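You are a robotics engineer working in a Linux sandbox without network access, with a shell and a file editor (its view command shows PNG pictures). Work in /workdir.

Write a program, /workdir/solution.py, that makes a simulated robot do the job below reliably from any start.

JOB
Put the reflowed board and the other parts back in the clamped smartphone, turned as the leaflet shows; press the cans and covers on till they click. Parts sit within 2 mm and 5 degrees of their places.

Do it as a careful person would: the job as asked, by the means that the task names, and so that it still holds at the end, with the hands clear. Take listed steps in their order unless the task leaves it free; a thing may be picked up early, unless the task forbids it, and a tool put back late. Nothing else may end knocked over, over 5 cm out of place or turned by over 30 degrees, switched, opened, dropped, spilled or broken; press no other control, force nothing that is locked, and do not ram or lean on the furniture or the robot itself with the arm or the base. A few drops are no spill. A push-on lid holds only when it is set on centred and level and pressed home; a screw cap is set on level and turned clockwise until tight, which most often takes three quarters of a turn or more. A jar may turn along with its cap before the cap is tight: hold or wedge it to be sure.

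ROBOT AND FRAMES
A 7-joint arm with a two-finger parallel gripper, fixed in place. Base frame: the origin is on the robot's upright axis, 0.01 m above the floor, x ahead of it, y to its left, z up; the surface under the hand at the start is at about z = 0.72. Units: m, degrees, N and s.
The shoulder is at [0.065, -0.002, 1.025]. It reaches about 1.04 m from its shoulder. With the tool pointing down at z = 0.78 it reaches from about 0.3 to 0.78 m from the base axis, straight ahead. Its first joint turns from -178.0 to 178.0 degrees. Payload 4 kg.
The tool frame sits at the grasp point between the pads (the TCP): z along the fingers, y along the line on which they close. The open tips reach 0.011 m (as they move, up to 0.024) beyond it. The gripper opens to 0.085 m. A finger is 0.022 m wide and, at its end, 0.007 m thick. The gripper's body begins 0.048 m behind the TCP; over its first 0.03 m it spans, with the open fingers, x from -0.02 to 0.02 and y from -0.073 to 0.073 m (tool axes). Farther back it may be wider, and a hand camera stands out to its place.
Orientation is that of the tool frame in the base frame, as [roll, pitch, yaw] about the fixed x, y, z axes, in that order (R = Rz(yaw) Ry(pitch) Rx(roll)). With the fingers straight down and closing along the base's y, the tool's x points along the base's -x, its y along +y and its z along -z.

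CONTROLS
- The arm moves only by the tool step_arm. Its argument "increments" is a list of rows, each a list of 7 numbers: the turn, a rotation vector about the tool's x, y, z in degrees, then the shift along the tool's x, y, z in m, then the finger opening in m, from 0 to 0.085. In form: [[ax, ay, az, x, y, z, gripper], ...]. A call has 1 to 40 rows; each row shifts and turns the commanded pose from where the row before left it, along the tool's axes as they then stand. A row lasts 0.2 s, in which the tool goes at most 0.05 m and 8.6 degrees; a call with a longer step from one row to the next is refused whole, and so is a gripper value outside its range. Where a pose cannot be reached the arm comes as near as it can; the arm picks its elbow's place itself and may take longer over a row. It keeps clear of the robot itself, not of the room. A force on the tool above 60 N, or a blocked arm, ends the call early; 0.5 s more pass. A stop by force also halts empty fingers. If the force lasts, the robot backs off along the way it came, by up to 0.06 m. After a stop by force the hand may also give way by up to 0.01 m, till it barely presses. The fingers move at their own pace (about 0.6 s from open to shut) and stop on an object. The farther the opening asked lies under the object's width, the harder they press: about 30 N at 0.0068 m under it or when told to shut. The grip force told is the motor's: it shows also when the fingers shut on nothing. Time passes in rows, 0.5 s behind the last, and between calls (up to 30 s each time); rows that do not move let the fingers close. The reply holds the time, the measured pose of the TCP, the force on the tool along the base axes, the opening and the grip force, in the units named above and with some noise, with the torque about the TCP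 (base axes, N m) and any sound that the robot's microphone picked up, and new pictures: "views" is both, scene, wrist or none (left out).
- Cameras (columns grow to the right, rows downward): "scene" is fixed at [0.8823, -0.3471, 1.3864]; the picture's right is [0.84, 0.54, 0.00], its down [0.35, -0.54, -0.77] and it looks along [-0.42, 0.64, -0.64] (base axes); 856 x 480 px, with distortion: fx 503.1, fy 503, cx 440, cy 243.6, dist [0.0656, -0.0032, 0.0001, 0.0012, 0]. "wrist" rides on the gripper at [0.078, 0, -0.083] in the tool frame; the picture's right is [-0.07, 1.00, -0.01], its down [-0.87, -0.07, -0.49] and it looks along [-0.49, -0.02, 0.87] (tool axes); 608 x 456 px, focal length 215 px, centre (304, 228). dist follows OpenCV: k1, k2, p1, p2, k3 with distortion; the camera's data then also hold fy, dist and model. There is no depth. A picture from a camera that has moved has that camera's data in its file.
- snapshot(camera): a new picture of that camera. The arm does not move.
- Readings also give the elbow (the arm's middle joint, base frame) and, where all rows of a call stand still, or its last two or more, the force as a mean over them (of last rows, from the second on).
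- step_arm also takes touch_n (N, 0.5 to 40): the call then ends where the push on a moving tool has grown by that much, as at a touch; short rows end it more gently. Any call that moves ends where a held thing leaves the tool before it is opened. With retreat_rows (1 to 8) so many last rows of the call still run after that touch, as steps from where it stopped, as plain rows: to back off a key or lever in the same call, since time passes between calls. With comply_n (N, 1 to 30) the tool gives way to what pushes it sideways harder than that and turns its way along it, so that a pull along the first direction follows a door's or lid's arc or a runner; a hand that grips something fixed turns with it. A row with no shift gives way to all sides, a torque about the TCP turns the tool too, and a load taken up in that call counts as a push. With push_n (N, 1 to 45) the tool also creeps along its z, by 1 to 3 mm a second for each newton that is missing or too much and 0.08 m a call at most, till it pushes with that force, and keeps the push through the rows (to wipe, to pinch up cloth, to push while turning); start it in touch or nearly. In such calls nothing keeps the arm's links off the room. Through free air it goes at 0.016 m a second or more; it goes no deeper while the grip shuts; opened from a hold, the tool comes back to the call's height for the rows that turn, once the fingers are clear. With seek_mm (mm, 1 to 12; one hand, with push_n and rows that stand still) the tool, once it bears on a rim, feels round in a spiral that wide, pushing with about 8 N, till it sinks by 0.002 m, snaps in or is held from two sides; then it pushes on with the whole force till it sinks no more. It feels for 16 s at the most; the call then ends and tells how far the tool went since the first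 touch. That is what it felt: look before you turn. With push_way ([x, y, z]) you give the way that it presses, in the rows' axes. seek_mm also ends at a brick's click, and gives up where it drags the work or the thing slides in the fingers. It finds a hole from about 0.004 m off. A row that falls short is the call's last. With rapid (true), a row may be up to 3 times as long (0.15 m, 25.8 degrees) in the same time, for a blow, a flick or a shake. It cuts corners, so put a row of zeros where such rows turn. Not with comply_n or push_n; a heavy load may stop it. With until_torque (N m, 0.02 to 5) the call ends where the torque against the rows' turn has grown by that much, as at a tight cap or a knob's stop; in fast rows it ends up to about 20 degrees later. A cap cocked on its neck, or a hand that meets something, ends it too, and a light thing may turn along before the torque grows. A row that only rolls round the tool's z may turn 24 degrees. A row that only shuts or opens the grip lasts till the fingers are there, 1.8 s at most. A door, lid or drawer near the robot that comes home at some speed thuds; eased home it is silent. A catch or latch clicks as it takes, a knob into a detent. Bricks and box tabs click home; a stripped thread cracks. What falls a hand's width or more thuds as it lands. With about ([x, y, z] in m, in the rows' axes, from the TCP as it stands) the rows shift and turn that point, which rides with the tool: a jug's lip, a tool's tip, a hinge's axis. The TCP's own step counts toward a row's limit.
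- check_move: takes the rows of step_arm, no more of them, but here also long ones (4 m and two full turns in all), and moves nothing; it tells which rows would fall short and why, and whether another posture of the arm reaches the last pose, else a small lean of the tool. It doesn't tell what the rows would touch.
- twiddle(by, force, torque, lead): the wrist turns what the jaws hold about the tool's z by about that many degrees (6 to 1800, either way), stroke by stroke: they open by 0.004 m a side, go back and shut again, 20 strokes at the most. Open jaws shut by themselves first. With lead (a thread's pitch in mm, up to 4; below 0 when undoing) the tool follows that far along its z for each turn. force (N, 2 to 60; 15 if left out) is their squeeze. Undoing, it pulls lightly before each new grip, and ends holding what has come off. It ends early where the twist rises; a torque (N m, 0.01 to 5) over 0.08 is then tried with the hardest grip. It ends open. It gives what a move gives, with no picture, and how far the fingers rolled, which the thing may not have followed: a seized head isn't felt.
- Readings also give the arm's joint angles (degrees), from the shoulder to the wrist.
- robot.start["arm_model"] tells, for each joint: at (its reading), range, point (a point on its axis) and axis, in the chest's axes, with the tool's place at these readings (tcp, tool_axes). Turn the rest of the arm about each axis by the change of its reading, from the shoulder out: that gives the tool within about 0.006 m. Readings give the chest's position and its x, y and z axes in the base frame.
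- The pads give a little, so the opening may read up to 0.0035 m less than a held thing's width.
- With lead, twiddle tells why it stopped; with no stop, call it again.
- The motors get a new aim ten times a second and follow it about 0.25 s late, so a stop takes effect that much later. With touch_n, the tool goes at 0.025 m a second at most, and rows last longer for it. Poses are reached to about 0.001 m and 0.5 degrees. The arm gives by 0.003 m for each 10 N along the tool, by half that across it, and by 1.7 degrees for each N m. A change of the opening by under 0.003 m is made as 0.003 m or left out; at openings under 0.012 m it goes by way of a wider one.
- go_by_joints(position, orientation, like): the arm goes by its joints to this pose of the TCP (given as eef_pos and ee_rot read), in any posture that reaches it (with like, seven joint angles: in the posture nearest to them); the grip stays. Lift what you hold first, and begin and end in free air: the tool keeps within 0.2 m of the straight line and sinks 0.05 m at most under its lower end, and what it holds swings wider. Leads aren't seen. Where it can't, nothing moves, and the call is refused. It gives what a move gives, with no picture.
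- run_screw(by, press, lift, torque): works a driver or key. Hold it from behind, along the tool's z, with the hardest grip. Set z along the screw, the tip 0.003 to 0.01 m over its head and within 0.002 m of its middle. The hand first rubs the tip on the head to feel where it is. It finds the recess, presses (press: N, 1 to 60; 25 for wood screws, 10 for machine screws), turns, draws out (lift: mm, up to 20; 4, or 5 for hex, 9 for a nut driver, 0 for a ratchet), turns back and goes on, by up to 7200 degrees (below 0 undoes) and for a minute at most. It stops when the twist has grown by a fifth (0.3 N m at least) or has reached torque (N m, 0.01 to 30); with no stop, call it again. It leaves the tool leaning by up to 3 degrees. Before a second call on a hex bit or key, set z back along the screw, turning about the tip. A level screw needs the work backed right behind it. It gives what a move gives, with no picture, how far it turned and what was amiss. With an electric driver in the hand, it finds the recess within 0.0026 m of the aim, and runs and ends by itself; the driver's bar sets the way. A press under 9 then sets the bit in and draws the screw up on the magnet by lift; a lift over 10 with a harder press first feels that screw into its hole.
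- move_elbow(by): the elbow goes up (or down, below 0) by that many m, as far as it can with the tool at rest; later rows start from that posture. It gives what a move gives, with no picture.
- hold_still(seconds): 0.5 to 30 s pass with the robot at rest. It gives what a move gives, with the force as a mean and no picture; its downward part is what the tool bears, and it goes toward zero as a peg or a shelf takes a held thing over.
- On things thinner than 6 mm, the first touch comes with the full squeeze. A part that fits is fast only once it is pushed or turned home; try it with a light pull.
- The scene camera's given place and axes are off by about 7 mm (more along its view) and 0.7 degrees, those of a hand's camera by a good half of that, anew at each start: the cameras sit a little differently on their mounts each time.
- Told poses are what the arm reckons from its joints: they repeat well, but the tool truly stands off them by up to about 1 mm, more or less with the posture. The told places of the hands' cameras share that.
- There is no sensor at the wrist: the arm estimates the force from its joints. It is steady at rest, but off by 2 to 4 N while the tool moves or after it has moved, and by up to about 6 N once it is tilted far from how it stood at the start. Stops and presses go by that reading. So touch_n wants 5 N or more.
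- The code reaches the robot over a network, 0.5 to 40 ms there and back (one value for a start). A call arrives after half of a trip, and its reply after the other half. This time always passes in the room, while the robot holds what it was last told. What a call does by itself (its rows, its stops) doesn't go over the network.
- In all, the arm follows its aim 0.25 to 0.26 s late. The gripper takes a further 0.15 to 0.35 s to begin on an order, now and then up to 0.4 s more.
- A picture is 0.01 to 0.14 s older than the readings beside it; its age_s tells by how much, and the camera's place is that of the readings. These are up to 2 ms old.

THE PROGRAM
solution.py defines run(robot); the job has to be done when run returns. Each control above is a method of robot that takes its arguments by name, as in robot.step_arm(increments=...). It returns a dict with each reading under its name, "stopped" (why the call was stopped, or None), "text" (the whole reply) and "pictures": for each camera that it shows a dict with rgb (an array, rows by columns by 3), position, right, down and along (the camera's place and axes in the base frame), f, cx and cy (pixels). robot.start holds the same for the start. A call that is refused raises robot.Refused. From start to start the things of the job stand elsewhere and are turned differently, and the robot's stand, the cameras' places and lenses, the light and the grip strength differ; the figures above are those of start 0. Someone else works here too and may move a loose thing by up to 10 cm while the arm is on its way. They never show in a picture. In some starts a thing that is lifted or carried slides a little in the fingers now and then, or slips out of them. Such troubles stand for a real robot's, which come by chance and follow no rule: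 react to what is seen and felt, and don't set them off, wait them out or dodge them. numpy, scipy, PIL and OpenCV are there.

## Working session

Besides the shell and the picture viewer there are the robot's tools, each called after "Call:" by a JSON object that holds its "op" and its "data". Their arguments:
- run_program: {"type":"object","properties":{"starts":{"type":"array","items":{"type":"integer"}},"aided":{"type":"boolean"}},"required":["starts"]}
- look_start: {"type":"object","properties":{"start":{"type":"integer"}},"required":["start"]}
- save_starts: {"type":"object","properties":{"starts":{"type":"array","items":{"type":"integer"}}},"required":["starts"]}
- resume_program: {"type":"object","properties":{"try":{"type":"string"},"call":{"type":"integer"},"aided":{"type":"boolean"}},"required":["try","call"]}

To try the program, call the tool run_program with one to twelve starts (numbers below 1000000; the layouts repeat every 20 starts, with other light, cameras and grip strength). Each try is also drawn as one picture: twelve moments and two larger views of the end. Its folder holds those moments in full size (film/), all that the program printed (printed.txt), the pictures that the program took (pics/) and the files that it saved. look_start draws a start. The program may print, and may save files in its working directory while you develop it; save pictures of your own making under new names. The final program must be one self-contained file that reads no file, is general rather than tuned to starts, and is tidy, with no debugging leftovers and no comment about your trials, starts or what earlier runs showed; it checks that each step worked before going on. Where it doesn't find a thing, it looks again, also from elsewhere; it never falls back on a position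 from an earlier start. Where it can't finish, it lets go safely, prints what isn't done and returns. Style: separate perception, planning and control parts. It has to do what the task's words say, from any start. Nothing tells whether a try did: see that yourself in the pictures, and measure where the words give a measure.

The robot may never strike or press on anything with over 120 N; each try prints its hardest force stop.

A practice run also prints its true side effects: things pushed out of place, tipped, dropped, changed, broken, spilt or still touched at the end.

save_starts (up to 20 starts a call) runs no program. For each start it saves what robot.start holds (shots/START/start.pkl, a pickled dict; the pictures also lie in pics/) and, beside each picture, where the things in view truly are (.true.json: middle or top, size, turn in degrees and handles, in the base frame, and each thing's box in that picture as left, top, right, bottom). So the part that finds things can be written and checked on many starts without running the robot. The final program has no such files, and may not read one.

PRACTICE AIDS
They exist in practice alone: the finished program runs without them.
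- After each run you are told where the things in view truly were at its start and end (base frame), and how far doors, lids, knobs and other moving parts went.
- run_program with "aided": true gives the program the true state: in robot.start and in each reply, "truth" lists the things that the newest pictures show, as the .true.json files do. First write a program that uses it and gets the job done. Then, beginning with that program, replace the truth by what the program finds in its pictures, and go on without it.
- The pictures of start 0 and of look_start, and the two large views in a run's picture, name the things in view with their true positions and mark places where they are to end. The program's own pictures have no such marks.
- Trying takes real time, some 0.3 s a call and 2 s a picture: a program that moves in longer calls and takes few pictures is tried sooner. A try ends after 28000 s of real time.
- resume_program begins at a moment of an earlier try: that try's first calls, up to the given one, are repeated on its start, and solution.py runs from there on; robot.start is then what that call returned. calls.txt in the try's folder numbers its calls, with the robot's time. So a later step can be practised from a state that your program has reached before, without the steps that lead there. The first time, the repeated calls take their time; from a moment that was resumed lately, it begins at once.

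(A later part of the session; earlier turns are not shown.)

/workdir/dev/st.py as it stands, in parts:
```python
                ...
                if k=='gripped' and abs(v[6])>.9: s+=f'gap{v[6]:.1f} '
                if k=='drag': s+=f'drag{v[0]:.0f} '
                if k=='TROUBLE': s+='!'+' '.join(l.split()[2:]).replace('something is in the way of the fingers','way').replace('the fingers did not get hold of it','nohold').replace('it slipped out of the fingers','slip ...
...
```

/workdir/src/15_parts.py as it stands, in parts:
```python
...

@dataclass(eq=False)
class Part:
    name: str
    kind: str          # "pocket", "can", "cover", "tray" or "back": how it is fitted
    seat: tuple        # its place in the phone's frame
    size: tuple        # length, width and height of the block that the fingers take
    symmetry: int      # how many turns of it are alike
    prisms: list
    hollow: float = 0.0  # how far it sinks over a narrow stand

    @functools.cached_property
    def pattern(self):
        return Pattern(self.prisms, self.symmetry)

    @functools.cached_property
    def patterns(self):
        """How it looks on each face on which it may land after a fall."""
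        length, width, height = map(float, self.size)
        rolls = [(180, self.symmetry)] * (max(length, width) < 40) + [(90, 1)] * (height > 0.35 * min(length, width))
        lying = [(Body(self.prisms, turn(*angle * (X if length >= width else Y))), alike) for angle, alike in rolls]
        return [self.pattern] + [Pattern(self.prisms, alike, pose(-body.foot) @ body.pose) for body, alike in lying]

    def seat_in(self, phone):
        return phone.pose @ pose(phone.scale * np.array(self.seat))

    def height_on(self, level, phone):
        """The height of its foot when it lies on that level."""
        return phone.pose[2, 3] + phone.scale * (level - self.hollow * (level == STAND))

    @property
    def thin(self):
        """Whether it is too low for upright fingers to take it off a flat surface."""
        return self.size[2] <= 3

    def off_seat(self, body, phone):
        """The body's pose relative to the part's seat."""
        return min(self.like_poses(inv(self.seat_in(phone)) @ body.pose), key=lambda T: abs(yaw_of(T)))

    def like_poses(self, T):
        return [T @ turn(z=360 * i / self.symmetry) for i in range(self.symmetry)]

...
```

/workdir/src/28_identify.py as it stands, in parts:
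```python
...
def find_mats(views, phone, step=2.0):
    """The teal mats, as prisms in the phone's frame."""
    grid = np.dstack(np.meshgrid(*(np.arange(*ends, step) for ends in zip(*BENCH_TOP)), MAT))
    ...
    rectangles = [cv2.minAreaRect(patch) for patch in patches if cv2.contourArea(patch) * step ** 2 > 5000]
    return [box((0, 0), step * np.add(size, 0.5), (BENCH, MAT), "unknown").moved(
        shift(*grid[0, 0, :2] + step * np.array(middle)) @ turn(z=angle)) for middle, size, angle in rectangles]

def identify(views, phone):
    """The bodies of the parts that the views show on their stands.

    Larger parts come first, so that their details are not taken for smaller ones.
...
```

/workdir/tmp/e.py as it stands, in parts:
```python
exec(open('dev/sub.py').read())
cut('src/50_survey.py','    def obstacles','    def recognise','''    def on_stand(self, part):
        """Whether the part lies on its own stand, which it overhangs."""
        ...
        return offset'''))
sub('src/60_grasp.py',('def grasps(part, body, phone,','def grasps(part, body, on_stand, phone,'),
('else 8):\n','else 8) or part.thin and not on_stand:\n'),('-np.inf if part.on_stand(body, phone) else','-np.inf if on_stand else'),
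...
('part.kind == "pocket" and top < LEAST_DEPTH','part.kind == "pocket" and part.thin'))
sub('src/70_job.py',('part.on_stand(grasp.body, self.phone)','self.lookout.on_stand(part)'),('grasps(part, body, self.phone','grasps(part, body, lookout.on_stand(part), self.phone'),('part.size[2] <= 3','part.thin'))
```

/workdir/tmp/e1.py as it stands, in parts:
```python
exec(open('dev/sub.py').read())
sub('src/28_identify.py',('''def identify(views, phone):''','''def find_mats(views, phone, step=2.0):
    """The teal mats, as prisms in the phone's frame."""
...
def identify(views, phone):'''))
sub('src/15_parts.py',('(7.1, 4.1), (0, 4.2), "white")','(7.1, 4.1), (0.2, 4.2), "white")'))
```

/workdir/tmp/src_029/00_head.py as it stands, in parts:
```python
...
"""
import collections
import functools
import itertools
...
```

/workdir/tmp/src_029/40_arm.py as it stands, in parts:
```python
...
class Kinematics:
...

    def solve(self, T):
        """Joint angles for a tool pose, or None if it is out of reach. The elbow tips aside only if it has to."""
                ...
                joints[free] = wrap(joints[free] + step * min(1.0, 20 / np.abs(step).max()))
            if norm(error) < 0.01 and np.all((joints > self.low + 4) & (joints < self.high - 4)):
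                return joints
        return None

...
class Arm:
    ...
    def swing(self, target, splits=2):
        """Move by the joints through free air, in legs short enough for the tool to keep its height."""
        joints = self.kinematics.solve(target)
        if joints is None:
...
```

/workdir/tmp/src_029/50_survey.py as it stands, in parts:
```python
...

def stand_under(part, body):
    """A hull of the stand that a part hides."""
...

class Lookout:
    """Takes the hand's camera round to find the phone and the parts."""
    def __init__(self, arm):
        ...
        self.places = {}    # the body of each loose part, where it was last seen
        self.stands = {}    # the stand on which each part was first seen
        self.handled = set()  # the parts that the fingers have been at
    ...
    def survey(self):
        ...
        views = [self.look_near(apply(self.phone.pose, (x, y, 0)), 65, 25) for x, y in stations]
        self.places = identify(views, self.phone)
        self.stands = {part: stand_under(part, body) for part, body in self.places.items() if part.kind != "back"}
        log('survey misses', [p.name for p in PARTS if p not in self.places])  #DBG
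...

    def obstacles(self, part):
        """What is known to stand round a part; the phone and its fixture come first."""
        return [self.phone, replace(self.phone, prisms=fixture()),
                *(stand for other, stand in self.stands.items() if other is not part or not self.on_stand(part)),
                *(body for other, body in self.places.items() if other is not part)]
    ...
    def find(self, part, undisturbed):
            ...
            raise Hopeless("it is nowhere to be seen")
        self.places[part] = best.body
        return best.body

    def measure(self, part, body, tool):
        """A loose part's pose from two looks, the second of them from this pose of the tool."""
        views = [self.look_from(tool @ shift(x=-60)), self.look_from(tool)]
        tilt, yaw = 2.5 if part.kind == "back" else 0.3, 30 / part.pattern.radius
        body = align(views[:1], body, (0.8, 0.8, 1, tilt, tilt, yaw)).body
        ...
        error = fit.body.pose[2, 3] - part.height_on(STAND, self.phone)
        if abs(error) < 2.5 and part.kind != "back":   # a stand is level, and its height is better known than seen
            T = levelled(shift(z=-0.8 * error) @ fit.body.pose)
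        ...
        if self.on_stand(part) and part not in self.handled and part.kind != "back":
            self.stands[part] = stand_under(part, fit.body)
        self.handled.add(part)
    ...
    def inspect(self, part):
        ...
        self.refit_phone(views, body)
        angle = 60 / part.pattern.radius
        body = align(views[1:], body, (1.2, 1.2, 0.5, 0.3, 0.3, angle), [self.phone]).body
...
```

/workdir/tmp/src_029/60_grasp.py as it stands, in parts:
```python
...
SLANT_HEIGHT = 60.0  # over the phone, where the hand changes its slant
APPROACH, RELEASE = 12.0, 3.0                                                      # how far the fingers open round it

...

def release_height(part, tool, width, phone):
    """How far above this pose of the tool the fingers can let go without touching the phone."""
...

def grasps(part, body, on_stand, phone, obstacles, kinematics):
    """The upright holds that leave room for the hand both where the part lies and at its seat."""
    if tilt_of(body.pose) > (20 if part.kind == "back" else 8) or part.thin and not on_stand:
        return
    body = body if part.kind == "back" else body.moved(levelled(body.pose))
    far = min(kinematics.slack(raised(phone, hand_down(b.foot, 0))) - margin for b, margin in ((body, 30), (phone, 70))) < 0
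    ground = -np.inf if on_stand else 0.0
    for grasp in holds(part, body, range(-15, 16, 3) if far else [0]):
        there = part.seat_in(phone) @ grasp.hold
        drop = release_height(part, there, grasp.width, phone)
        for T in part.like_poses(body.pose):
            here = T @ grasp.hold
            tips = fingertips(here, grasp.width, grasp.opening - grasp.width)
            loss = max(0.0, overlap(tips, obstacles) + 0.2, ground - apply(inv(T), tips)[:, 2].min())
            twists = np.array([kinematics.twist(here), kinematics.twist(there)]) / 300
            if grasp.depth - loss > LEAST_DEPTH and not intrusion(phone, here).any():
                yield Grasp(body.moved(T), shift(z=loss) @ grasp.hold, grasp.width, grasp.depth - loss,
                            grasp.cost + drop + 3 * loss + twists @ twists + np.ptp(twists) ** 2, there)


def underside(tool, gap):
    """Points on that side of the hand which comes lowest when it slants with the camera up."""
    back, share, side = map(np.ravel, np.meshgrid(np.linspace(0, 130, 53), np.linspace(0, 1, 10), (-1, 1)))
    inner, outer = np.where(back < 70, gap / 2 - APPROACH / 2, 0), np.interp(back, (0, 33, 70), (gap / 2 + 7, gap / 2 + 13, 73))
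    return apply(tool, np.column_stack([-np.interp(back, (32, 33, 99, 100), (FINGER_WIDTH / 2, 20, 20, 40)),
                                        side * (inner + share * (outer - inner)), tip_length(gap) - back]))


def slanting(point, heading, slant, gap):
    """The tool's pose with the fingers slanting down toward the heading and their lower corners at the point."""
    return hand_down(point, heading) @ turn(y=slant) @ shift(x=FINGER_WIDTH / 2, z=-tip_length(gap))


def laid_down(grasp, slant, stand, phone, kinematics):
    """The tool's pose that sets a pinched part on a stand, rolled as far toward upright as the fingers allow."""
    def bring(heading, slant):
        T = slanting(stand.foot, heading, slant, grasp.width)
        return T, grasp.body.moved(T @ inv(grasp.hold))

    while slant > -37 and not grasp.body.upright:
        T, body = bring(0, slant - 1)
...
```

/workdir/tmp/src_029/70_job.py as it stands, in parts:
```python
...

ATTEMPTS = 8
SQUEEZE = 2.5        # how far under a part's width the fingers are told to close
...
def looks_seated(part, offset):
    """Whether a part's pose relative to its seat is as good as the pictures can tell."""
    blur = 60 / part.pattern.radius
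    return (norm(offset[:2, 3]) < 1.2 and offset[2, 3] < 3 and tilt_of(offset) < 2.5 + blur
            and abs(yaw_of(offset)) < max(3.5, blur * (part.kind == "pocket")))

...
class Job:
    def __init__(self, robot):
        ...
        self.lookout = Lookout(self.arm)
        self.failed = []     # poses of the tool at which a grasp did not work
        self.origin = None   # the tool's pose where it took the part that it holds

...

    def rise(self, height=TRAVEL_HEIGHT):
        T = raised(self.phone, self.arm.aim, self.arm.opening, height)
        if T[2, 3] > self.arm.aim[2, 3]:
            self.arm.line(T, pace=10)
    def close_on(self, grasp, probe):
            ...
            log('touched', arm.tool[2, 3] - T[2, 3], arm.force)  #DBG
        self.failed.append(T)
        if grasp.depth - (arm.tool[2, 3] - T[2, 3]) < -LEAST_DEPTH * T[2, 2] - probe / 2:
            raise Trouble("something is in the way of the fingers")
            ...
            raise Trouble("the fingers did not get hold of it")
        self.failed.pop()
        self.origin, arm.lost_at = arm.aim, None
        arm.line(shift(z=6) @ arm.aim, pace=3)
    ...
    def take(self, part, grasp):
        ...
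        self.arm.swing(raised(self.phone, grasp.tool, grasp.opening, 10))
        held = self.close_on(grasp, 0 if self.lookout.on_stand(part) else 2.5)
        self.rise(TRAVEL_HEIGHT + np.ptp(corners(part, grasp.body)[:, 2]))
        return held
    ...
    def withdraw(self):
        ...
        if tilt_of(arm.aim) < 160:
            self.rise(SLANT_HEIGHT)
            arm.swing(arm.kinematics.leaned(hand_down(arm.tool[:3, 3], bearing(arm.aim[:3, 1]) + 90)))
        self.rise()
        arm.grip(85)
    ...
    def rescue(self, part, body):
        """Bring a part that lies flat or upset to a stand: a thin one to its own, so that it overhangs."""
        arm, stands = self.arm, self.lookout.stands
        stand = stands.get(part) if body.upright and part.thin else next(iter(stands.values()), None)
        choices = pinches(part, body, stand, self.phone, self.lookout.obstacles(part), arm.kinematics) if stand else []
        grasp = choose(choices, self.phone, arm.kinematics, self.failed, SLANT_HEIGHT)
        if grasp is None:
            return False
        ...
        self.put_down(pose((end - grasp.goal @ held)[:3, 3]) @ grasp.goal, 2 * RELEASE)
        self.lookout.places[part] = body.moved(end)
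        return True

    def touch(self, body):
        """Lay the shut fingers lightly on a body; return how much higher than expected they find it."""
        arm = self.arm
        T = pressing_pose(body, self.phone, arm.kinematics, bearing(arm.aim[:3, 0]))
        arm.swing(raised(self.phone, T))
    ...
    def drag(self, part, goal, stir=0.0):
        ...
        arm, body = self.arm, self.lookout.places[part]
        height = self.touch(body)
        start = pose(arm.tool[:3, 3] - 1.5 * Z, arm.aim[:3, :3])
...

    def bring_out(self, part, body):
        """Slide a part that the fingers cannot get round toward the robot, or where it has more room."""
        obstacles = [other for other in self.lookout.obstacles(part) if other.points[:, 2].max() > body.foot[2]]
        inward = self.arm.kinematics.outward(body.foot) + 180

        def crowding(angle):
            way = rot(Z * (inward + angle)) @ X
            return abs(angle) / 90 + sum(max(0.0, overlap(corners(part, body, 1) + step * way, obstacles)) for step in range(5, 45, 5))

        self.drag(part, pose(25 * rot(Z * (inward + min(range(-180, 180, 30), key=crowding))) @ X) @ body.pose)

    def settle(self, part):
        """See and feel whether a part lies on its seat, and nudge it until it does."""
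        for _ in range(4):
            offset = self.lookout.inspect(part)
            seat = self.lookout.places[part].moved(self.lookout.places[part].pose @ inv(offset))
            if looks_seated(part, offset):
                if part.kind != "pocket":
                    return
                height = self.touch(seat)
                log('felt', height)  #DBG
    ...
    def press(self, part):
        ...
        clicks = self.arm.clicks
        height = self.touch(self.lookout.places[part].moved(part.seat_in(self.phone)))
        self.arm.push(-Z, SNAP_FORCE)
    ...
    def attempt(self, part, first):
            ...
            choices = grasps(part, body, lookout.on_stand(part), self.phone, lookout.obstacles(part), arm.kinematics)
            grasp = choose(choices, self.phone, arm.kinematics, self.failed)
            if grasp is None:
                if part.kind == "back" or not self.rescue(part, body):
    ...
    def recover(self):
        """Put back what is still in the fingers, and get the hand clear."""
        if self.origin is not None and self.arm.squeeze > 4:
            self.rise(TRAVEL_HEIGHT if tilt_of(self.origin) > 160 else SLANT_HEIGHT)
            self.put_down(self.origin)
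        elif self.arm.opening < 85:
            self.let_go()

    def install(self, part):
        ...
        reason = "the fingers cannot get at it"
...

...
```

View /workdir/tmp/r3a.png

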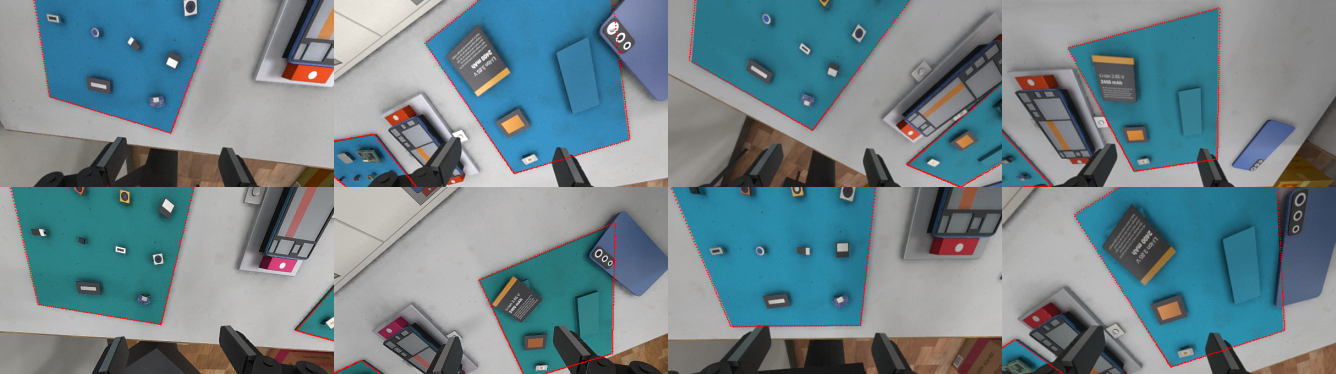

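```bash
cd /workdir && export OMP_NUM_THREADS=1 && cat dev/sub.py && cat > tmp/e2.py <<'E'
exec(open('dev/sub.py').read())
sub('src/10_shapes.py',('''    @property
    def points(self):''','''    @functools.cached_property
    def points(self):'''))
sub('src/15_parts.py',('''    def off_seat(self, body, phone):''','''    @property
    def blur(self):
        """By how many degrees a picture may mistake its turn or tilt."""
        return 60 / self.pattern.radius

    def off_seat(self, body, phone):'''))
sub('src/40_arm.py',('''            if norm(error) < 0.01 and np.all((joints > self.low + 4) & (joints < self.high - 4)):
                return joints
''','''            mirrored = wrap(joints * (1, 1, 1, 1, 1, -1, 1) + (0, 0, 0, 0, 180, 0, 180))   # the wrist bent the other way
            for choice in sorted((joints, mirrored), key=lambda angles: abs(angles[4]) + abs(angles[6]) / 2):
                if norm(error) < 0.01 and np.all((choice > self.low + 4) & (choice < self.high - 4)):
                    if abs(choice[4]) < 115 and abs(choice[5]) > 12:
                        return choice
'''))
cut('src/60_grasp.py','@dataclass\nclass Grasp','def release_height','''@dataclass
class Grasp:
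    body: Body          # the part, in that one of its like turns to which the hold refers
    hold: np.ndarray    # the tool's pose in the part's frame
    width: float
    depth: float
    cost: float
    room: float = APPROACH
    goal: np.ndarray = None   # about where the tool is to let go

    @property
    def opening(self):
        """The gap with which the fingers go down round the part."""
        return max(min(self.width + self.room, 70), self.width + APPROACH / 2)

    @property
    def tool(self):
        return self.body.pose @ self.hold

    def cleared(self, obstacles, floor, margin):
        """The grasp, raised until the hand is above the obstacles and the floor."""
        points = hand_hull(self.tool, self.width, self.opening - self.width, margin)
        loss = max(0.0, overlap(points, obstacles) + margin / 3, floor - points[:, 2].min())
        return replace(self, hold=inv(self.body.pose) @ shift(z=loss) @ self.tool, depth=self.depth - loss,
                       cost=self.cost + 3 * loss + (APPROACH - self.room) / 4)


def fingertips(tool, gap, travel=0.0, margin=0.6):
    """Points on the undersides of the bevelled fingertips, swept as they open by the travel."""
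    knots = np.array([0, 2.4, 5, 7]) + (-margin, -margin, margin + travel / 2, margin + travel / 2)
    x, y, side = map(np.ravel, np.meshgrid(np.linspace(-1, 1, 17) * (FINGER_WIDTH / 2 + margin),
                                           np.linspace(knots[0], knots[-1], 14), (-1, 1)))
    return apply(tool, np.column_stack([x, side * (gap / 2 + y), tip_length(gap) - np.interp(y, knots, (BEVEL, 0, 0, 2))]))


def hand_hull(tool, gap, travel=0.0, margin=0.6):
    """Points on the fingertips, and on as much of the fingers and the gripper's body as comes low enough to matter."""
    back, share, side, face = map(np.ravel, np.meshgrid(np.arange(2.5, 130, 2.5), np.linspace(0, 1, 7), (-1, 1), (-1, 0, 1)))
    inner = np.where(back < 70, gap / 2, 0)
    outer = np.interp(back, (2, 9, 33, 70), (*np.add((7, 13, 18), (gap + travel) / 2), 73))
    flanks = np.column_stack([face * np.interp(back, (31, 32, 99, 100), (FINGER_WIDTH / 2, 20, 20, 40)),
                              side * (inner + share * (outer - inner)), tip_length(gap) - back])
    points = np.vstack([fingertips(tool, gap, travel, margin), apply(tool, flanks)])
    return points[points[:, 2] < points[:, 2].min() + 6 - BENCH]


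def overlap(points, bodies):
    """How far the points have to rise to lie above the bodies."""
    rise = -np.inf
    for body in bodies:
        near = points[np.all((points > body.points.min(0))[:, :2] & (points < body.points.max(0))[:, :2], axis=1)]
        near = near[near[:, 2] < max(body.points[:, 2].max(), points[:, 2].min()) + 3]
        if len(near):
            rise = max(rise, float(np.max(from_above([body], near)[0] - near[:, 2])))
    return rise


''')
cut('src/60_grasp.py','def grasps(',None,'''def grasps(part, body, on_stand, phone, obstacles, kinematics):
    """The holds from above that leave room for the hand both where the part lies and at its seat."""
    far = min(kinematics.slack(raised(phone, hand_down(b.foot, 0))) - margin for b, margin in ((body, 30), (phone, 70))) < 0
    floor, rooms = (-np.inf, [APPROACH]) if on_stand else (body.points[:, 2].min(), [APPROACH, APPROACH / 2])
    for hold in holds(part, body, range(-15, 16, 3) if far else [0]) if tilt_of(body.pose) < 40 else []:
        there = part.seat_in(phone) @ hold.hold
        drop = release_height(part, there, hold.width, phone)
        for T, room in itertools.product(part.like_poses(body.pose), rooms):
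            grasp = replace(hold, body=body.moved(T), room=room, goal=there).cleared(obstacles, floor, 0.6)
            twists = np.array([kinematics.twist(grasp.tool), kinematics.twist(there)]) / 300
            if grasp.depth > LEAST_DEPTH + 0.6 * part.thin and not intrusion(phone, grasp.tool).any():
                yield replace(grasp, cost=grasp.cost + drop + twists @ twists + np.ptp(twists) ** 2)


def slanting(point, heading, slant, gap):
    """The tool's pose with the fingers slanting down toward the heading and their lower corners at the point."""
    return hand_down(point, heading) @ turn(y=slant) @ shift(x=FINGER_WIDTH / 2, z=-tip_length(gap))


def lying_block(part, body):
    """The pose of the face on which a part's block lies, and the block's size along its axes."""
    R = max(Rotation.create_group("O").as_matrix(), key=lambda R: body.pose[2, :3] @ R[:, 2])
    size = body.scale * abs(np.array(part.size) @ R)
    return body.pose @ pose(Z * body.scale * part.size[2] / 2, R) @ shift(z=-size[2] / 2), size


def rolled(grasp, slant):
    """The slant at which the fingers can set a pinched part down nearest to upright."""
    def badness(other):
        T = slanting(np.zeros(3), 0, other, grasp.width)
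        body = grasp.body.moved(T @ inv(grasp.hold))
        fall = body.points[:, 2].min() - fingertips(T, grasp.width, margin=0)[:, 2].min()
        return tilt_of(body.pose) + 0.1 * abs(other - slant) + 30 * max(0.0, fall - 2)

    return min(range(-37, SLANTS[-1] + 1), key=badness)


def laid_down(grasp, slant, stand, phone, kinematics):
    """The ways to set a pinched part on a stand, so that it lies, or topples, onto the middle."""
    other = rolled(grasp, slant)
    T = slanting(np.zeros(3), 0, other, grasp.width)
    body = grasp.body.moved(T @ inv(grasp.hold))
    topple = X * np.sign(slant - other) * 0.35 * np.ptp(body.points[:, 2]) * (not body.upright)
    T = pose(np.append(-(topple + body.foot)[:2], stand.points[:, 2].max() - body.points[:, 2].min())) @ T
    for skew in range(0, 360, 15):
        goal = pose(stand.foot * (1, 1, 0), rot(Z * (yaw_of(stand.pose) - yaw_of(body.pose) + skew))) @ T
        if kinematics.slack(raised(phone, goal, height=SLANT_HEIGHT)) > 5 and not intrusion(phone, goal).any():
            yield replace(grasp, goal=goal, cost=grasp.cost + tilt_of(body.pose) / 8 + (kinematics.twist(goal) / 150) ** 2)


def pinches(part, body, stand, phone, obstacles, kinematics):
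    """The ways to bring a fallen part to a stand. The corners of slanting pads reach lower than upright ones."""
    base, size = lying_block(part, body)
    for quarter, slant, at_end, room in itertools.product(range(4), SLANTS, (False, True), (APPROACH, APPROACH / 2)):
        length, width = size[quarter % 2], size[1 - quarter % 2]
        ahead = BEVEL * np.sin(np.radians(slant)) - at_end * (length / 2 - 2.5)
        T = base @ turn(z=90 * quarter) @ slanting(X * ahead, 0, slant, width)
        grasp = Grasp(body, inv(body.pose) @ T, width, size[2], at_end + slant / 50 + (kinematics.twist(T) / 150) ** 2, room)
        grasp = grasp.cleared(obstacles, body.points[:, 2].min(), 0.0)
        bite = grasp.depth - BEVEL * np.cos(np.radians(slant))
        grasp.cost -= 3 * min(bite, 1.0)
        if bite > 0.1 + 0.4 * (slant < 30) and width < 72 and not intrusion(phone, T).any():
            if kinematics.reaches(T, raised(phone, T, height=SLANT_HEIGHT)):
                for way in laid_down(grasp, slant, stand, phone, kinematics):
                    skew = wrap(yaw_of(way.goal @ inv(way.hold)) - yaw_of(stand.pose), 180)
                    yield replace(way, cost=way.cost + abs(skew) / 6 * (part.thin and body.upright))


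def choose(choices, phone, kinematics, failed, height=TRAVEL_HEIGHT, obstacles=()):
    """The best of the grasps that the arm reaches, if possible unlike those that have failed."""
    def cost(grasp):
        return grasp.cost + 5 * sum(norm(T[:3, 3] - grasp.tool[:3, 3]) < 15 and abs(T[:3, 1] @ grasp.tool[:3, 1]) > 0.8
                                    for T in failed)

    for grasp in sorted(choices, key=cost):
        if overlap(hand_hull(grasp.goal, grasp.width, 2 * RELEASE), obstacles) < 2.5:
            if kinematics.reaches(*(raised(phone, T, height=height) for T in (grasp.goal, grasp.tool)), grasp.goal, grasp.tool):
                return grasp
    return None


def slides(part, body, phone, obstacles, kinematics):
    """The ways to give a hemmed-in part more room: their cost, the part's goal, and the pose of the shut fingers.

    On a mat the fingers have to push it from behind; without that pose, they drag it by its top.
    """
    low, high = body.points[:, 2].min(), body.points[:, 2].max()
    walls = [other for other in obstacles if other.points[:, 2].max() > low + 1]
    inward = kinematics.outward(body.foot) + 180
    outline = np.insert(body.points[:, :2], 2, low, 1)
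    for angle in range(-180, 180, 20):
        way = rot(Z * (inward + angle)) @ X
        goal, place = pose(SLIDE * way) @ body.pose, apply(inv(phone.pose), body.foot + 2 * SLIDE * way)[:2]
        cost = abs(angle) / 90 + norm(place - np.clip(place, *BENCH_TOP))
        cost += sum(np.clip(overlap(outline + step * way, walls), 0, 2) for step in np.arange(5, 2 * SLIDE, 5))
        yield cost + 4, goal, None
        for quarter, aside in itertools.product(range(0, 4, 1 + part.thin), (0, -1, 1)) if part.kind != "back" else ():
            behind, across = ((FINGER_WIDTH / 2, 4), (7, FINGER_WIDTH / 2 - 2))[quarter % 2]
            point = body.foot + way * (((outline - body.foot) @ way).min() - behind - 2) + aside * across * np.cross(Z, way)
            T = hand_down(np.append(point[:2], low + tip_length(0)), inward + angle + 90 * quarter)
            loss = max(overlap(hand_hull(pose(step * way) @ T, 0), walls) for step in np.linspace(0, SLIDE, 4))
            if loss < high - low - 1.5 and not intrusion(phone, T).any() and kinematics.reaches(T, raised(phone, T)):
                yield cost + abs(aside) + (kinematics.twist(T) / 200) ** 2, goal, shift(z=max(loss, 0)) @ T


def pressing_pose(body, phone, obstacles, kinematics, heading):
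    """The tool's pose with its shut fingers on a body, clear of the obstacles and turned little from a heading."""
    choices, middle = [], np.append(body.foot[:2], body.points[:, 2].max())
    for quarter, x, y in itertools.product(range(4), (0, -7, 7), (0, -3.5, 3.5)):
        T = hand_down(middle, yaw_of(phone.pose) + 90 * quarter) @ shift(x, y)
        lift = raised(phone, T) @ inv(T)
        T = inv(lift) @ kinematics.leaned(lift @ T, 8) @ shift(z=-tip_length(0))
        sink = overlap(fingertips(T, 0, margin=0), [body])
        if np.isfinite(sink) and not intrusion(phone, T).any():
            T = shift(z=sink) @ T
            crowding = max(overlap(hand_hull(T, 0), obstacles), -1.0)
            choices.append((crowding + 0.05 * np.hypot(x, y) + abs(wrap(bearing(T[:3, 0]) - heading)) / 1500, len(choices), T))
    for *_, T in sorted(choices):
        if kinematics.reaches(raised(phone, T)):
            return T
    raise Hopeless("the arm does not reach it")


''')
sub('src/60_grasp.py',('''APPROACH, RELEASE = 12.0, 3.0  ''','''SLANTS = 0, 25, 40, 55, 68
SLIDE = 25.0         # how far a hemmed-in part is moved at a time
APPROACH, RELEASE = 12.0, 3.0  '''))
E
echo
```

```text
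def sub(f,*pairs):
    s=open(f).read()
    for a,b in pairs:
        assert a in s,(f,a); s=s.replace(a,b)
    open(f,'w').write(s)
def cut(f,a,b,new):
    s=open(f).read(); i=s.index(a); j=s.index(b,i+1) if b else len(s); open(f,'w').write(s[:i]+new+s[j:])
```

```bash
cd /workdir && export OMP_NUM_THREADS=1 && cat >> tmp/e2.py <<'E'
sub('src/60_grasp.py',('2 * RELEASE), obstacles) < 2.5:','2 * RELEASE), obstacles) < 0:'))
cut('src/28_identify.py','    return [box((0, 0), step * np.add','\n\ndef identify','''    return [Body([box((0, 0), step * np.add(size, 0.5), (BENCH, MAT), "unknown")],
                 phone.pose @ shift(*phone.scale * (BENCH_TOP[0] + step * np.array(middle))) @ turn(z=angle), phone.scale)
            for middle, size, angle in rectangles]
''')
sub('src/28_identify.py',('''"""The teal mats, as prisms in the phone's frame."""''','''"""The bodies of the teal mats."""'''))
cut('src/50_survey.py','def stand_under','class Lookout','''def stand_under(part, body, mats):
    """A hull of the stand that a part hides. A stand is a little smaller than its part, and square with its mat."""
    mat = min(mats, key=lambda mat: norm(mat.foot - body.foot), default=body)
    return Body([box((0, 0), 0.8 * np.array(part.size[:2]) + 4, (MAT - STAND, part.hollow), "unknown")],
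                levelled(body.pose) @ turn(z=wrap(yaw_of(mat.pose) - yaw_of(body.pose), 90)), body.scale)


def rested(part, body, supports):
    """The body set level and onto its support, if it is about so: pictures tell little of tilt and height."""
    if norm(rotvec(levelled(body.pose) @ inv(body.pose))) < 1.4 * part.blur:
        body = body.moved(levelled(body.pose))
    lowest = body.points[body.points[:, 2].argmin()]
    gaps = np.concatenate([from_above([support], np.array([lowest, body.foot]))[0] for support in supports]) - lowest[2]
    return body.moved(shift(z=min(gaps, key=abs)) @ body.pose) if abs(gaps).min() < 2.5 else body


''')
sub('src/50_survey.py',
('''        self.stands = {}    #''','''        self.mats = []
        self.stands = {}    #'''),
('''        self.places = identify(views, self.phone)
        self.stands = {part: stand_under(part, body) for''','''        self.mats, self.places = find_mats(views, self.phone), identify(views, self.phone)
        self.stands = {part: stand_under(part, body, self.mats) for'''),
('stand_under(part, fit.body)','stand_under(part, fit.body, self.mats)'),
('''        return [self.phone, replace(self.phone, prisms=fixture()),
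''','''        bench = box((0, 0), (1000, 600), (BENCH - 20, BENCH), "unknown")
        return [self.phone, replace(self.phone, prisms=fixture()), replace(self.phone, prisms=[bench]), *self.mats,
'''),
('''    def obstacles(self, part):''','''    def free_stand(self, part):
        """The largest stand on which no other part lies."""
        return max((stand for other, stand in self.stands.items() if other is part or other not in self.places),
                   key=lambda stand: np.ptp(stand.prisms[0].outline, axis=0).min(), default=None)

    def obstacles(self, part):'''),
('''        self.places[part] = best.body
        return best.body
''','''        self.places[part] = best.body
        self.places[part] = rested(part, best.body, self.obstacles(part))
        return self.places[part]
'''),
('''tilt, yaw = 2.5 if part.kind == "back" else 0.3, 30 / part.pattern.radius''','''tilt, yaw = 2.5 if part.kind == "back" or tilt_of(body.pose) > 5 else 0.3, part.blur / 2'''),
('''if abs(error) < 2.5 and part.kind != "back":''','''if abs(error) < 2.5 and tilt < 1:'''),
('''angle = 60 / part.pattern.radius''','''angle = part.blur'''))
sub('src/70_job.py',
('ATTEMPTS = 8','ATTEMPTS = 12'),
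('''    blur = 60 / part.pattern.radius
''',''),('2.5 + blur','2.5 + part.blur'),('max(3.5, blur *','max(3.5, part.blur *'),
('''        self.failed = []     # poses of the tool at which a grasp did not work
''','''        self.failed = []     # what did not work: the kind of move, the place of the part and the tool's pose
'''),
('''    def rise(self''','''    def failures(self, move, body):
        """The tool's poses at which this kind of move has left the body where it lies."""
        return [T for kind, place, T in self.failed if kind == move and norm(place - body.foot) < 8]

    def rise(self'''),
('''        self.failed.append(T)
''',''),('''        self.failed.pop()
''',''),
('''        held = self.close_on(grasp, 0 if self.lookout.on_stand(part) else 2.5)
''','''        self.failed.append(("grasp", grasp.body.foot, grasp.tool))
        held = self.close_on(grasp, 0 if self.lookout.on_stand(part) else 2.5)
        self.failed.pop()
'''),
('''        arm, stands = self.arm, self.lookout.stands
        stand = stands.get(part) if body.upright and part.thin else next(iter(stands.values()), None)
        choices = pinches(part, body, stand, self.phone, self.lookout.obstacles(part), arm.kinematics) if stand else []
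        grasp = choose(choices, self.phone, arm.kinematics, self.failed, SLANT_HEIGHT)
''','''        arm, obstacles, failed = self.arm, self.lookout.obstacles(part), self.failures("pinch", body)
        stand = self.lookout.stands.get(part) if body.upright and part.thin else self.lookout.free_stand(part)
        choices = pinches(part, body, stand, self.phone, obstacles, arm.kinematics) if stand and len(failed) < 2 else []
        grasp = choose(choices, self.phone, arm.kinematics, failed, SLANT_HEIGHT, [b for b in obstacles if b is not stand])
'''),
('''        self.rise(SLANT_HEIGHT)
        arm.swing(raised(self.phone, grasp.tool, height=SLANT_HEIGHT))
''','''        self.failed.append(("pinch", body.foot, grasp.tool))
        self.rise(SLANT_HEIGHT)
        arm.swing(raised(self.phone, grasp.tool, height=SLANT_HEIGHT))
'''),
('''        self.lookout.places[part] = body.moved(end)
''','''        self.lookout.places[part] = body.moved(end)
        self.failed.pop()
'''),
('def touch(self, body):','def touch(self, part, body):'),
('Lay the shut fingers lightly on a body','Lay the shut fingers lightly on a part'),
('pressing_pose(body, self.phone, arm','pressing_pose(body, self.phone, self.lookout.obstacles(part), arm'),
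('self.touch(body)','self.touch(part, body)'),('self.touch(seat)','self.touch(part, seat)'),('self.touch(self.lookout','self.touch(part, self.lookout'),
('''            grasp = choose(choices, self.phone, arm.kinematics, self.failed)
''','''            failed = self.failures("grasp", body)
            grasp = choose(choices, self.phone, arm.kinematics, failed) if len(failed) < 2 + lookout.on_stand(part) else None
'''))
cut('src/70_job.py','    def bring_out','    def settle','''    def bring_out(self, part, body):
        """Slide a part that the fingers cannot get round toward the robot, or where it has more room."""
        arm, failed = self.arm, self.failures("slide", body)
        _, goal, T = min(slides(part, body, self.phone, self.lookout.obstacles(part), arm.kinematics),
                         key=lambda slide: slide[0] + 5 * sum(norm(slide[1] - other) < SLIDE / 2 for other in failed))
        self.failed.append(("slide", body.foot, goal))
        if T is None:
            return self.drag(part, goal)
        arm.swing(raised(self.phone, T))
        arm.grip(0)
        if arm.creep(shift(z=-3) @ T, pace=2.5):
            arm.rest(0.7)
        blocked = arm.creep(goal @ inv(body.pose) @ arm.aim, pace=3)
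        log('shove', arm.tool[2, 3] - T[2, 3], blocked, inv(self.phone.pose)[:3, :3] @ (goal - body.pose)[:3, 3])  #DBG
        self.lookout.places[part] = body.moved(goal)
        self.withdraw()

''')
sub('src/70_job.py',('''        blocked = arm.creep(goal @ inv(body.pose) @ arm.aim, pace=3)
        log('shove', arm.tool[2, 3] - T[2, 3], blocked,''','''        arm.creep(goal @ inv(body.pose) @ arm.aim, pace=3)
        log('shove', arm.tool[2, 3] - T[2, 3], norm((arm.tool - T)[:2, 3]),'''))
E
python tmp/e2.py && ./exp.sh && cat > tmp/g1.py <<'E'
exec(open('/workdir/dev/lib.py').read())
run=sys.argv[1]; views=[vw(f) for f in sorted(glob.glob(f'runs/{run}/[0-9]*.pkl'))[8:16]]; PT,S=views[0].o['phone']
K=Kinematics(ld(f"shots/{int(run.split('start')[1])%20}/start.pkl")); L=Lookout(None); L.phone=Body(chassis(),PT,S); L.places=identify(views,L.phone); L.mats=find_mats(views,L.phone)
L.stands={p:stand_under(p,b,L.mats) for p,b in L.places.items() if p.kind!='back'}
rng=np.random.default_rng(1)
for p in PARTS:
    t0=time.time(); b=rested(p,L.places[p],L.obstacles(p)); g=choose(grasps(p,b,L.on_stand(p),L.phone,L.obstacles(p),K),L.phone,K,[])
    print(p.name[:9],*((g.hold[:2,3].round(),round(bearing(g.hold[:3,0])),'lean',round(180-tilt_of(g.hold)),round(g.depth,1),'drop',round(release_height(p,p.seat_in(L.phone)@g.hold,g.width,L.phone),1)) if g else ['none']),f'{time.time()-t0:.1f}s',end=' | ')
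    sb=b.moved(p.seat_in(L.phone)); T=pressing_pose(sb,L.phone,L.obstacles(p),K,0); print((inv(sb.pose)@T)[:2,3].round(),round(overlap(fingertips(T,0),[L.phone]),1),end=' | ')
    for pat in p.patterns if p.kind!='back' and sys.argv[2:] else []:
        c=b.foot+unit(PT[:3,3]-b.foot)*(1.6*p.pattern.radius+3); c[2]=from_above(L.obstacles(p)[:5],c[None])[0][0]; L.places[p]=f=b.moved(pose(c,rot(Z*rng.uniform(0,360)))@pat.lie); O=L.obstacles(p)
        g=choose(grasps(p,f,False,L.phone,O,K),L.phone,K,[])
        if g: print(f'direct{g.depth:.1f}',end='; '); continue
        st=L.stands[p] if p.thin and f.upright else L.free_stand(p)
        g=choose(pinches(p,f,st,L.phone,O,K),L.phone,K,[],60,[o for o in O if o is not st])
        if g: print(f'{180-tilt_of(g.tool):.0f}>{180-tilt_of(g.goal):.0f} t{tilt_of(f.pose):.0f}>{tilt_of(g.goal@inv(g.hold)):.0f} dj{abs(K.solve(g.tool)-K.solve(g.goal)).max():.0f}',end='; ')
        else: s=min(slides(p,f,L.phone,O,K),key=lambda s:s[0]); print('drag' if s[2] is None else 'push',round(s[0],1),end='; ')
    print(round(time.time()-t0,1))
    L.places[p]=sb; L.note_fitted(p)
E
python tmp/g1.py 029_start64 x
```

```text
reflowed  [ 0. 16.] 90 lean 0 5.8 drop 6.1 0.0s | [ 0. -0.] -2.8 | drag 11.1; 2.0
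small shi [4. 0.] 0 lean 0 7.3 drop 6.2 0.1s | [ 0. -0.] -0.8 | 55>55 t0>0 dj143; 55>33 t180>92 dj138; 1.2
large shi [0. 0.] 180 lean 0 7.7 drop 6.4 0.1s | [ 0. -0.] -1.8 | push 5.0; 55>29 t180>96 dj146; 2.3
wide came [-4.  0.] 0 lean 0 5.4 drop 3.3 0.2s | [ 0. -0.] -1.3 | 40>40 t0>0 dj146; 0>68 t180>112 dj139; 40>40 t90>90 dj146; 4.1
macro cam [ 0. -7.] 90 lean 0 5.0 drop 3.7 0.3s | [ 0. -0.] -1.6 | 0>0 t0>0 dj46; 0>68 t180>112 dj116; 40>6 t90>44 dj113; 3.8
main came [-0.  7.] 90 lean 0 5.9 drop 3.5 0.2s | [ 0. -0.] -1.9 | direct4.7; 0>68 t180>112 dj107; 55>6 t90>29 dj110; 4.4
selfie ca [0. 3.] 90 lean 0 4.1 drop 3.5 0.2s | [ 0. -0.] -1.7 | 0>0 t0>0 dj48; 0>68 t180>112 dj111; 0>68 t90>22 dj128; 2.9
earpiece [0. 4.] 90 lean 0 4.4 drop 4.8 0.1s | [ 0. -0.] -1.7 | direct3.2; 55>7 t180>118 dj162; 0>68 t90>22 dj109; 2.4
port boar [ 0. 14.] 90 lean 0 4.9 drop 6.1 0.0s | [ 0. -0.] -1.7 | 68>68 t0>0 dj178; 68>33 t180>79 dj162; 0.9
audio jac [0. 0.] 0 lean 0 4.8 drop 3.3 0.1s | [ 0. -0.] -2.1 | direct3.6; 68>7 t180>105 dj154; 68>4 t90>18 dj156; 1.7
coin moto [-0.  0.] 0 lean 0 4.3 drop 3.3 1.0s | [ 0. -0.] -1.6 | 0>0 t0>0 dj78; 0>68 t180>112 dj163; 0>68 t90>22 dj120; 5.0
loudspeak [0. 0.] 0 lean 0 5.0 drop 3.3 0.1s | [ 0. -0.] -2.3 | direct3.8; 0>68 t180>112 dj113; 1.4
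phone bat [ 0. -0.] 90 lean 0 5.2 drop 3.3 0.1s | [ 0. -0.] -3.9 | direct3.9; 0.5
lower cov [-0.  0.] 180 lean 0 6.8 drop 6.9 0.2s | [ 0. -0.] -1.1 | 25>25 t0>0 dj153; 68>23 t180>89 dj157; 2.8
board cov [ 0. -0.] 0 lean 0 6.8 drop 6.9 0.1s | [ 0. -0.] -0.8 | 55>55 t0>0 dj169; 0.8
card tray [19.  0.] 0 lean 0 7.2 drop 12.4 0.0s | [ 7. -0.] 4.7 | push 0.0; 68>37 t180>75 dj174; 1.5
back cove [0. 0.] 90 lean 0 5.5 drop 1.0 0.1s | [ 0. -0.] -2.2 | 0.3
```

```bash
cd /workdir && export OMP_NUM_THREADS=1 && cat > tmp/e3.py <<'E'
exec(open('dev/sub.py').read())
sub('src/40_arm.py',('def solve(self, T):','def solve(self, T, near=0.0):'),
('key=lambda angles: abs(angles[4]) + abs(angles[6]) / 2)','key=lambda angles: norm(angles - near))'),
('joints = self.kinematics.solve(target)','joints = self.kinematics.solve(target, self.joints)'))
sub('src/60_grasp.py',('''            yield replace(grasp, goal=goal, cost=grasp.cost + tilt_of(body.pose) / 8 + (kinematics.twist(goal) / 150) ** 2)
''','''            swivel = kinematics.twist(goal) - kinematics.twist(grasp.tool)
            yield replace(grasp, goal=goal, cost=grasp.cost + tilt_of(body.pose) / 8 + (swivel / 150) ** 2 + kinematics.strain(goal))
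'''),('at_end + slant / 50 + (kinematics.twist(T) / 150) ** 2, room)','at_end + slant / 50 + kinematics.strain(T), room)'))
sub('src/40_arm.py',('''    def solve(self''','''    def strain(self, T):
        """How awkward a pose is: with the hand twisted far, or the wrist drawn close to the body."""
        return (self.twist(T) / 200) ** 2 + max(0.0, 400 - norm((apply(T, -self.hand * Z) - self.shoulder)[:2])) / 50

    def solve(self'''))
sub('tmp/g1.py',('K.solve(g.tool)-K.solve(g.goal)','(J:=K.solve(g.tool,np.array([0,0,0,0,0,66,0])))-K.solve(g.goal,J)'))
E
python tmp/e3.py; python tmp/g1.py 029_start64 x | cut -d'|' -f3 | tr '\n' '|'; echo; python tmp/g1.py 027_start53 x | cut -d'|' -f1,3
```

```text
 drag 11.1; 2.0| 55>55 t0>0 dj143; 55>33 t180>92 dj120; 1.2| push 5.0; 55>29 t180>96 dj141; 2.2| 40>40 t0>0 dj24; 0>68 t180>112 dj63; 40>40 t90>90 dj27; 3.9| 0>0 t0>0 dj16; 0>68 t180>112 dj114; 40>6 t90>44 dj107; 3.6| direct4.7; 0>68 t180>112 dj101; 55>6 t90>29 dj109; 4.4| 0>0 t0>0 dj18; 0>68 t180>112 dj84; 0>68 t90>22 dj78; 2.8| direct3.2; 55>7 t180>118 dj124; 0>68 t90>22 dj112; 2.3| 68>68 t0>0 dj178; 68>33 t180>79 dj157; 0.8| direct3.6; 68>7 t180>105 dj104; 68>4 t90>18 dj103; 1.7| 0>0 t0>0 dj34; 0>68 t180>112 dj63; 0>68 t90>22 dj109; 4.9| direct3.8; 0>68 t180>112 dj105; 1.3| direct3.9; 0.5| 55>55 t0>0 dj166; 55>37 t180>88 dj121; 2.8| 55>55 t0>0 dj31; 0.9| push 0.0; 68>37 t180>75 dj174; 1.5| 0.3|
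reflowed  [-0. 16.] 90 lean 0 6.0 drop 6.2 0.0s | push 1.4; 1.6
small shi [-4.  0.] 0 lean 0 7.8 drop 6.4 0.1s | 55>55 t0>0 dj53; 68>16 t180>96 dj154; 1.3
large shi [ 0. -0.] 0 lean 0 7.8 drop 6.4 0.1s | drag 4.2; push 3.8; 3.2
wide came [-0.  0.] 0 lean 0 5.8 drop 3.7 0.2s | direct4.6; 0>68 t180>112 dj103; 40>6 t90>44 dj67; 3.1
macro cam [ 0. -7.] 90 lean 0 5.4 drop 3.7 0.2s | direct4.1; 0>68 t180>112 dj103; 0>0 t90>90 dj41; 2.3
main came [0. 7.] 90 lean 0 6.4 drop 3.7 0.2s | direct5.2; 0>68 t180>112 dj118; 0>0 t90>90 dj26; 2.9
selfie ca [-0.  4.] 90 lean 0 4.4 drop 3.7 0.2s | direct3.1; 0>68 t180>112 dj103; 0>68 t90>22 dj114; 1.9
earpiece [-0.  4.] 90 lean 0 4.8 drop 4.4 0.1s | 25>25 t0>0 dj48; 55>28 t180>97 dj152; 0>0 t90>90 dj43; 2.2
port boar [ 0. 14.] 90 lean 0 5.0 drop 6.2 0.0s | push 0.5; push 0.2; 2.6
audio jac [0. 0.] 0 lean 0 5.2 drop 3.4 0.1s | direct3.9; 0>68 t180>112 dj103; 40>40 t90>90 dj26; 1.6
coin moto [-0.  0.] 90 lean 0 4.7 drop 3.4 1.1s | direct3.4; 0>68 t180>112 dj103; 0>0 t90>90 dj28; 4.7
loudspeak [0. 0.] 0 lean 0 5.4 drop 3.4 0.1s | 0>0 t0>0 dj32; 55>37 t180>88 dj86; 1.7
phone bat [-0.  0.] 90 lean 0 5.6 drop 3.4 0.1s | direct4.2; 0.5
lower cov [-0.  0.] 0 lean 0 7.1 drop 7.1 0.2s | 0>0 t0>0 dj57; 68>37 t180>75 dj158; 2.8
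board cov [0. 0.] 0 lean 0 7.1 drop 7.2 0.2s | 40>40 t0>0 dj8; 1.4
card tray [21. -0.] 180 lean 0 7.3 drop 12.9 0.0s | push 0.0; 68>23 t180>89 dj85; 1.4
back cove [  0. -25.] 90 lean 9 6.1 drop 1.0 0.7s | 0.9
```

```bash
cd /workdir && export OMP_NUM_THREADS=1 && cat > tmp/e4.py <<'E'
exec(open('dev/sub.py').read())
sub('src/60_grasp.py',('yield cost + 4, goal, None','yield cost + (12 if abs(low - part.height_on(MAT, phone)) < 1.5 else 3), goal, None'))
sub('src/70_job.py',('''        if self.origin is not None and self.arm.squeeze > 4:
            self.rise(TRAVEL_HEIGHT if tilt_of(self.origin) > 160 else SLANT_HEIGHT)
            self.put_down(self.origin)
        elif self.arm.opening < 85:
            self.let_go()
''','''        if self.origin is not None and self.arm.squeeze > 4:
            self.rise(TRAVEL_HEIGHT if tilt_of(self.origin) > 160 else SLANT_HEIGHT)
            self.put_down(self.origin)
        elif self.arm.opening < 85:
            self.let_go()
        else:
            self.withdraw()
'''),
('''        self.arm.line(shift(z=60) @ self.arm.aim)
''','''        with contextlib.suppress(Trouble):
            self.recover()
            self.rise(TRAVEL_HEIGHT + 60)
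'''),
('''        T = raised(self.phone, self.arm.aim, self.arm.opening, height)
''','''        T = raised(self.phone, self.arm.aim, self.arm.opening, height) if self.phone else self.arm.aim
'''))
sub('src/00_head.py',('import collections\n','import collections  #DBG\nimport contextlib\n'))
E
python tmp/e4.py; grep -n "collections\." src/*.py; cat > dev/fault1.py <<'E'


# fault injection: let parts fall on their way
_rng = np.random.default_rng(5); _done = set(); _pick = []
def fault(job, part, grasp, target):
    global _rng
    if not _pick:
        _rng = np.random.default_rng(int(abs(job.phone.pose[0, 3] * 100))); _pick.extend(_rng.permutation(17)[:FAULTS])
        log('faults', [PARTS[i].name for i in sorted(_pick)])
    if part in _done or PARTS.index(part) not in _pick: return
    _done.add(part); arm = job.arm
    end = raised(job.phone, target @ grasp.hold, grasp.width); u = max(0, _rng.uniform(-.3, 1))
    J = arm.joints + u * (arm.kinematics.solve(end) - arm.joints); T = arm.kinematics.forward(J)[0]; T[2, 3] = max(end[2, 3], T[2, 3])
    arm.swing(T); w = arm.opening; tilt = _rng.choice([0, 0, 30]) * (part.pattern.radius < 25)
    if tilt: arm.line(shift(z=8) @ T @ turn(y=tilt))
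    arm.grip(w + 7); arm.grip(w); arm.line(T); arm.lost_at = arm.tool
    log('FAULT', u, tilt, apply(inv(job.phone.pose), arm.tool[:3, 3]))
FAULTS = 8
def hides(cover, part): return cover.kind == 'back'
E
cat > final.sh <<'E'
#!/bin/bash
cd /workdir; cat src/*.py | grep -v '#DBG$' | sed -e :a -e '/^\n*$/{$d;N;ba' -e '}' > solution.py; python -m py_compile solution.py
E
chmod +x final.sh; sed -i "s/                if k=='drag'/                if k=='shove': s+=f'shove{v[0]:.1f},{v[1]:.0f} '\n                if k=='drag'/" dev/st.py; ./exp.sh dev/fault1.py
```

```text
(no output)
```

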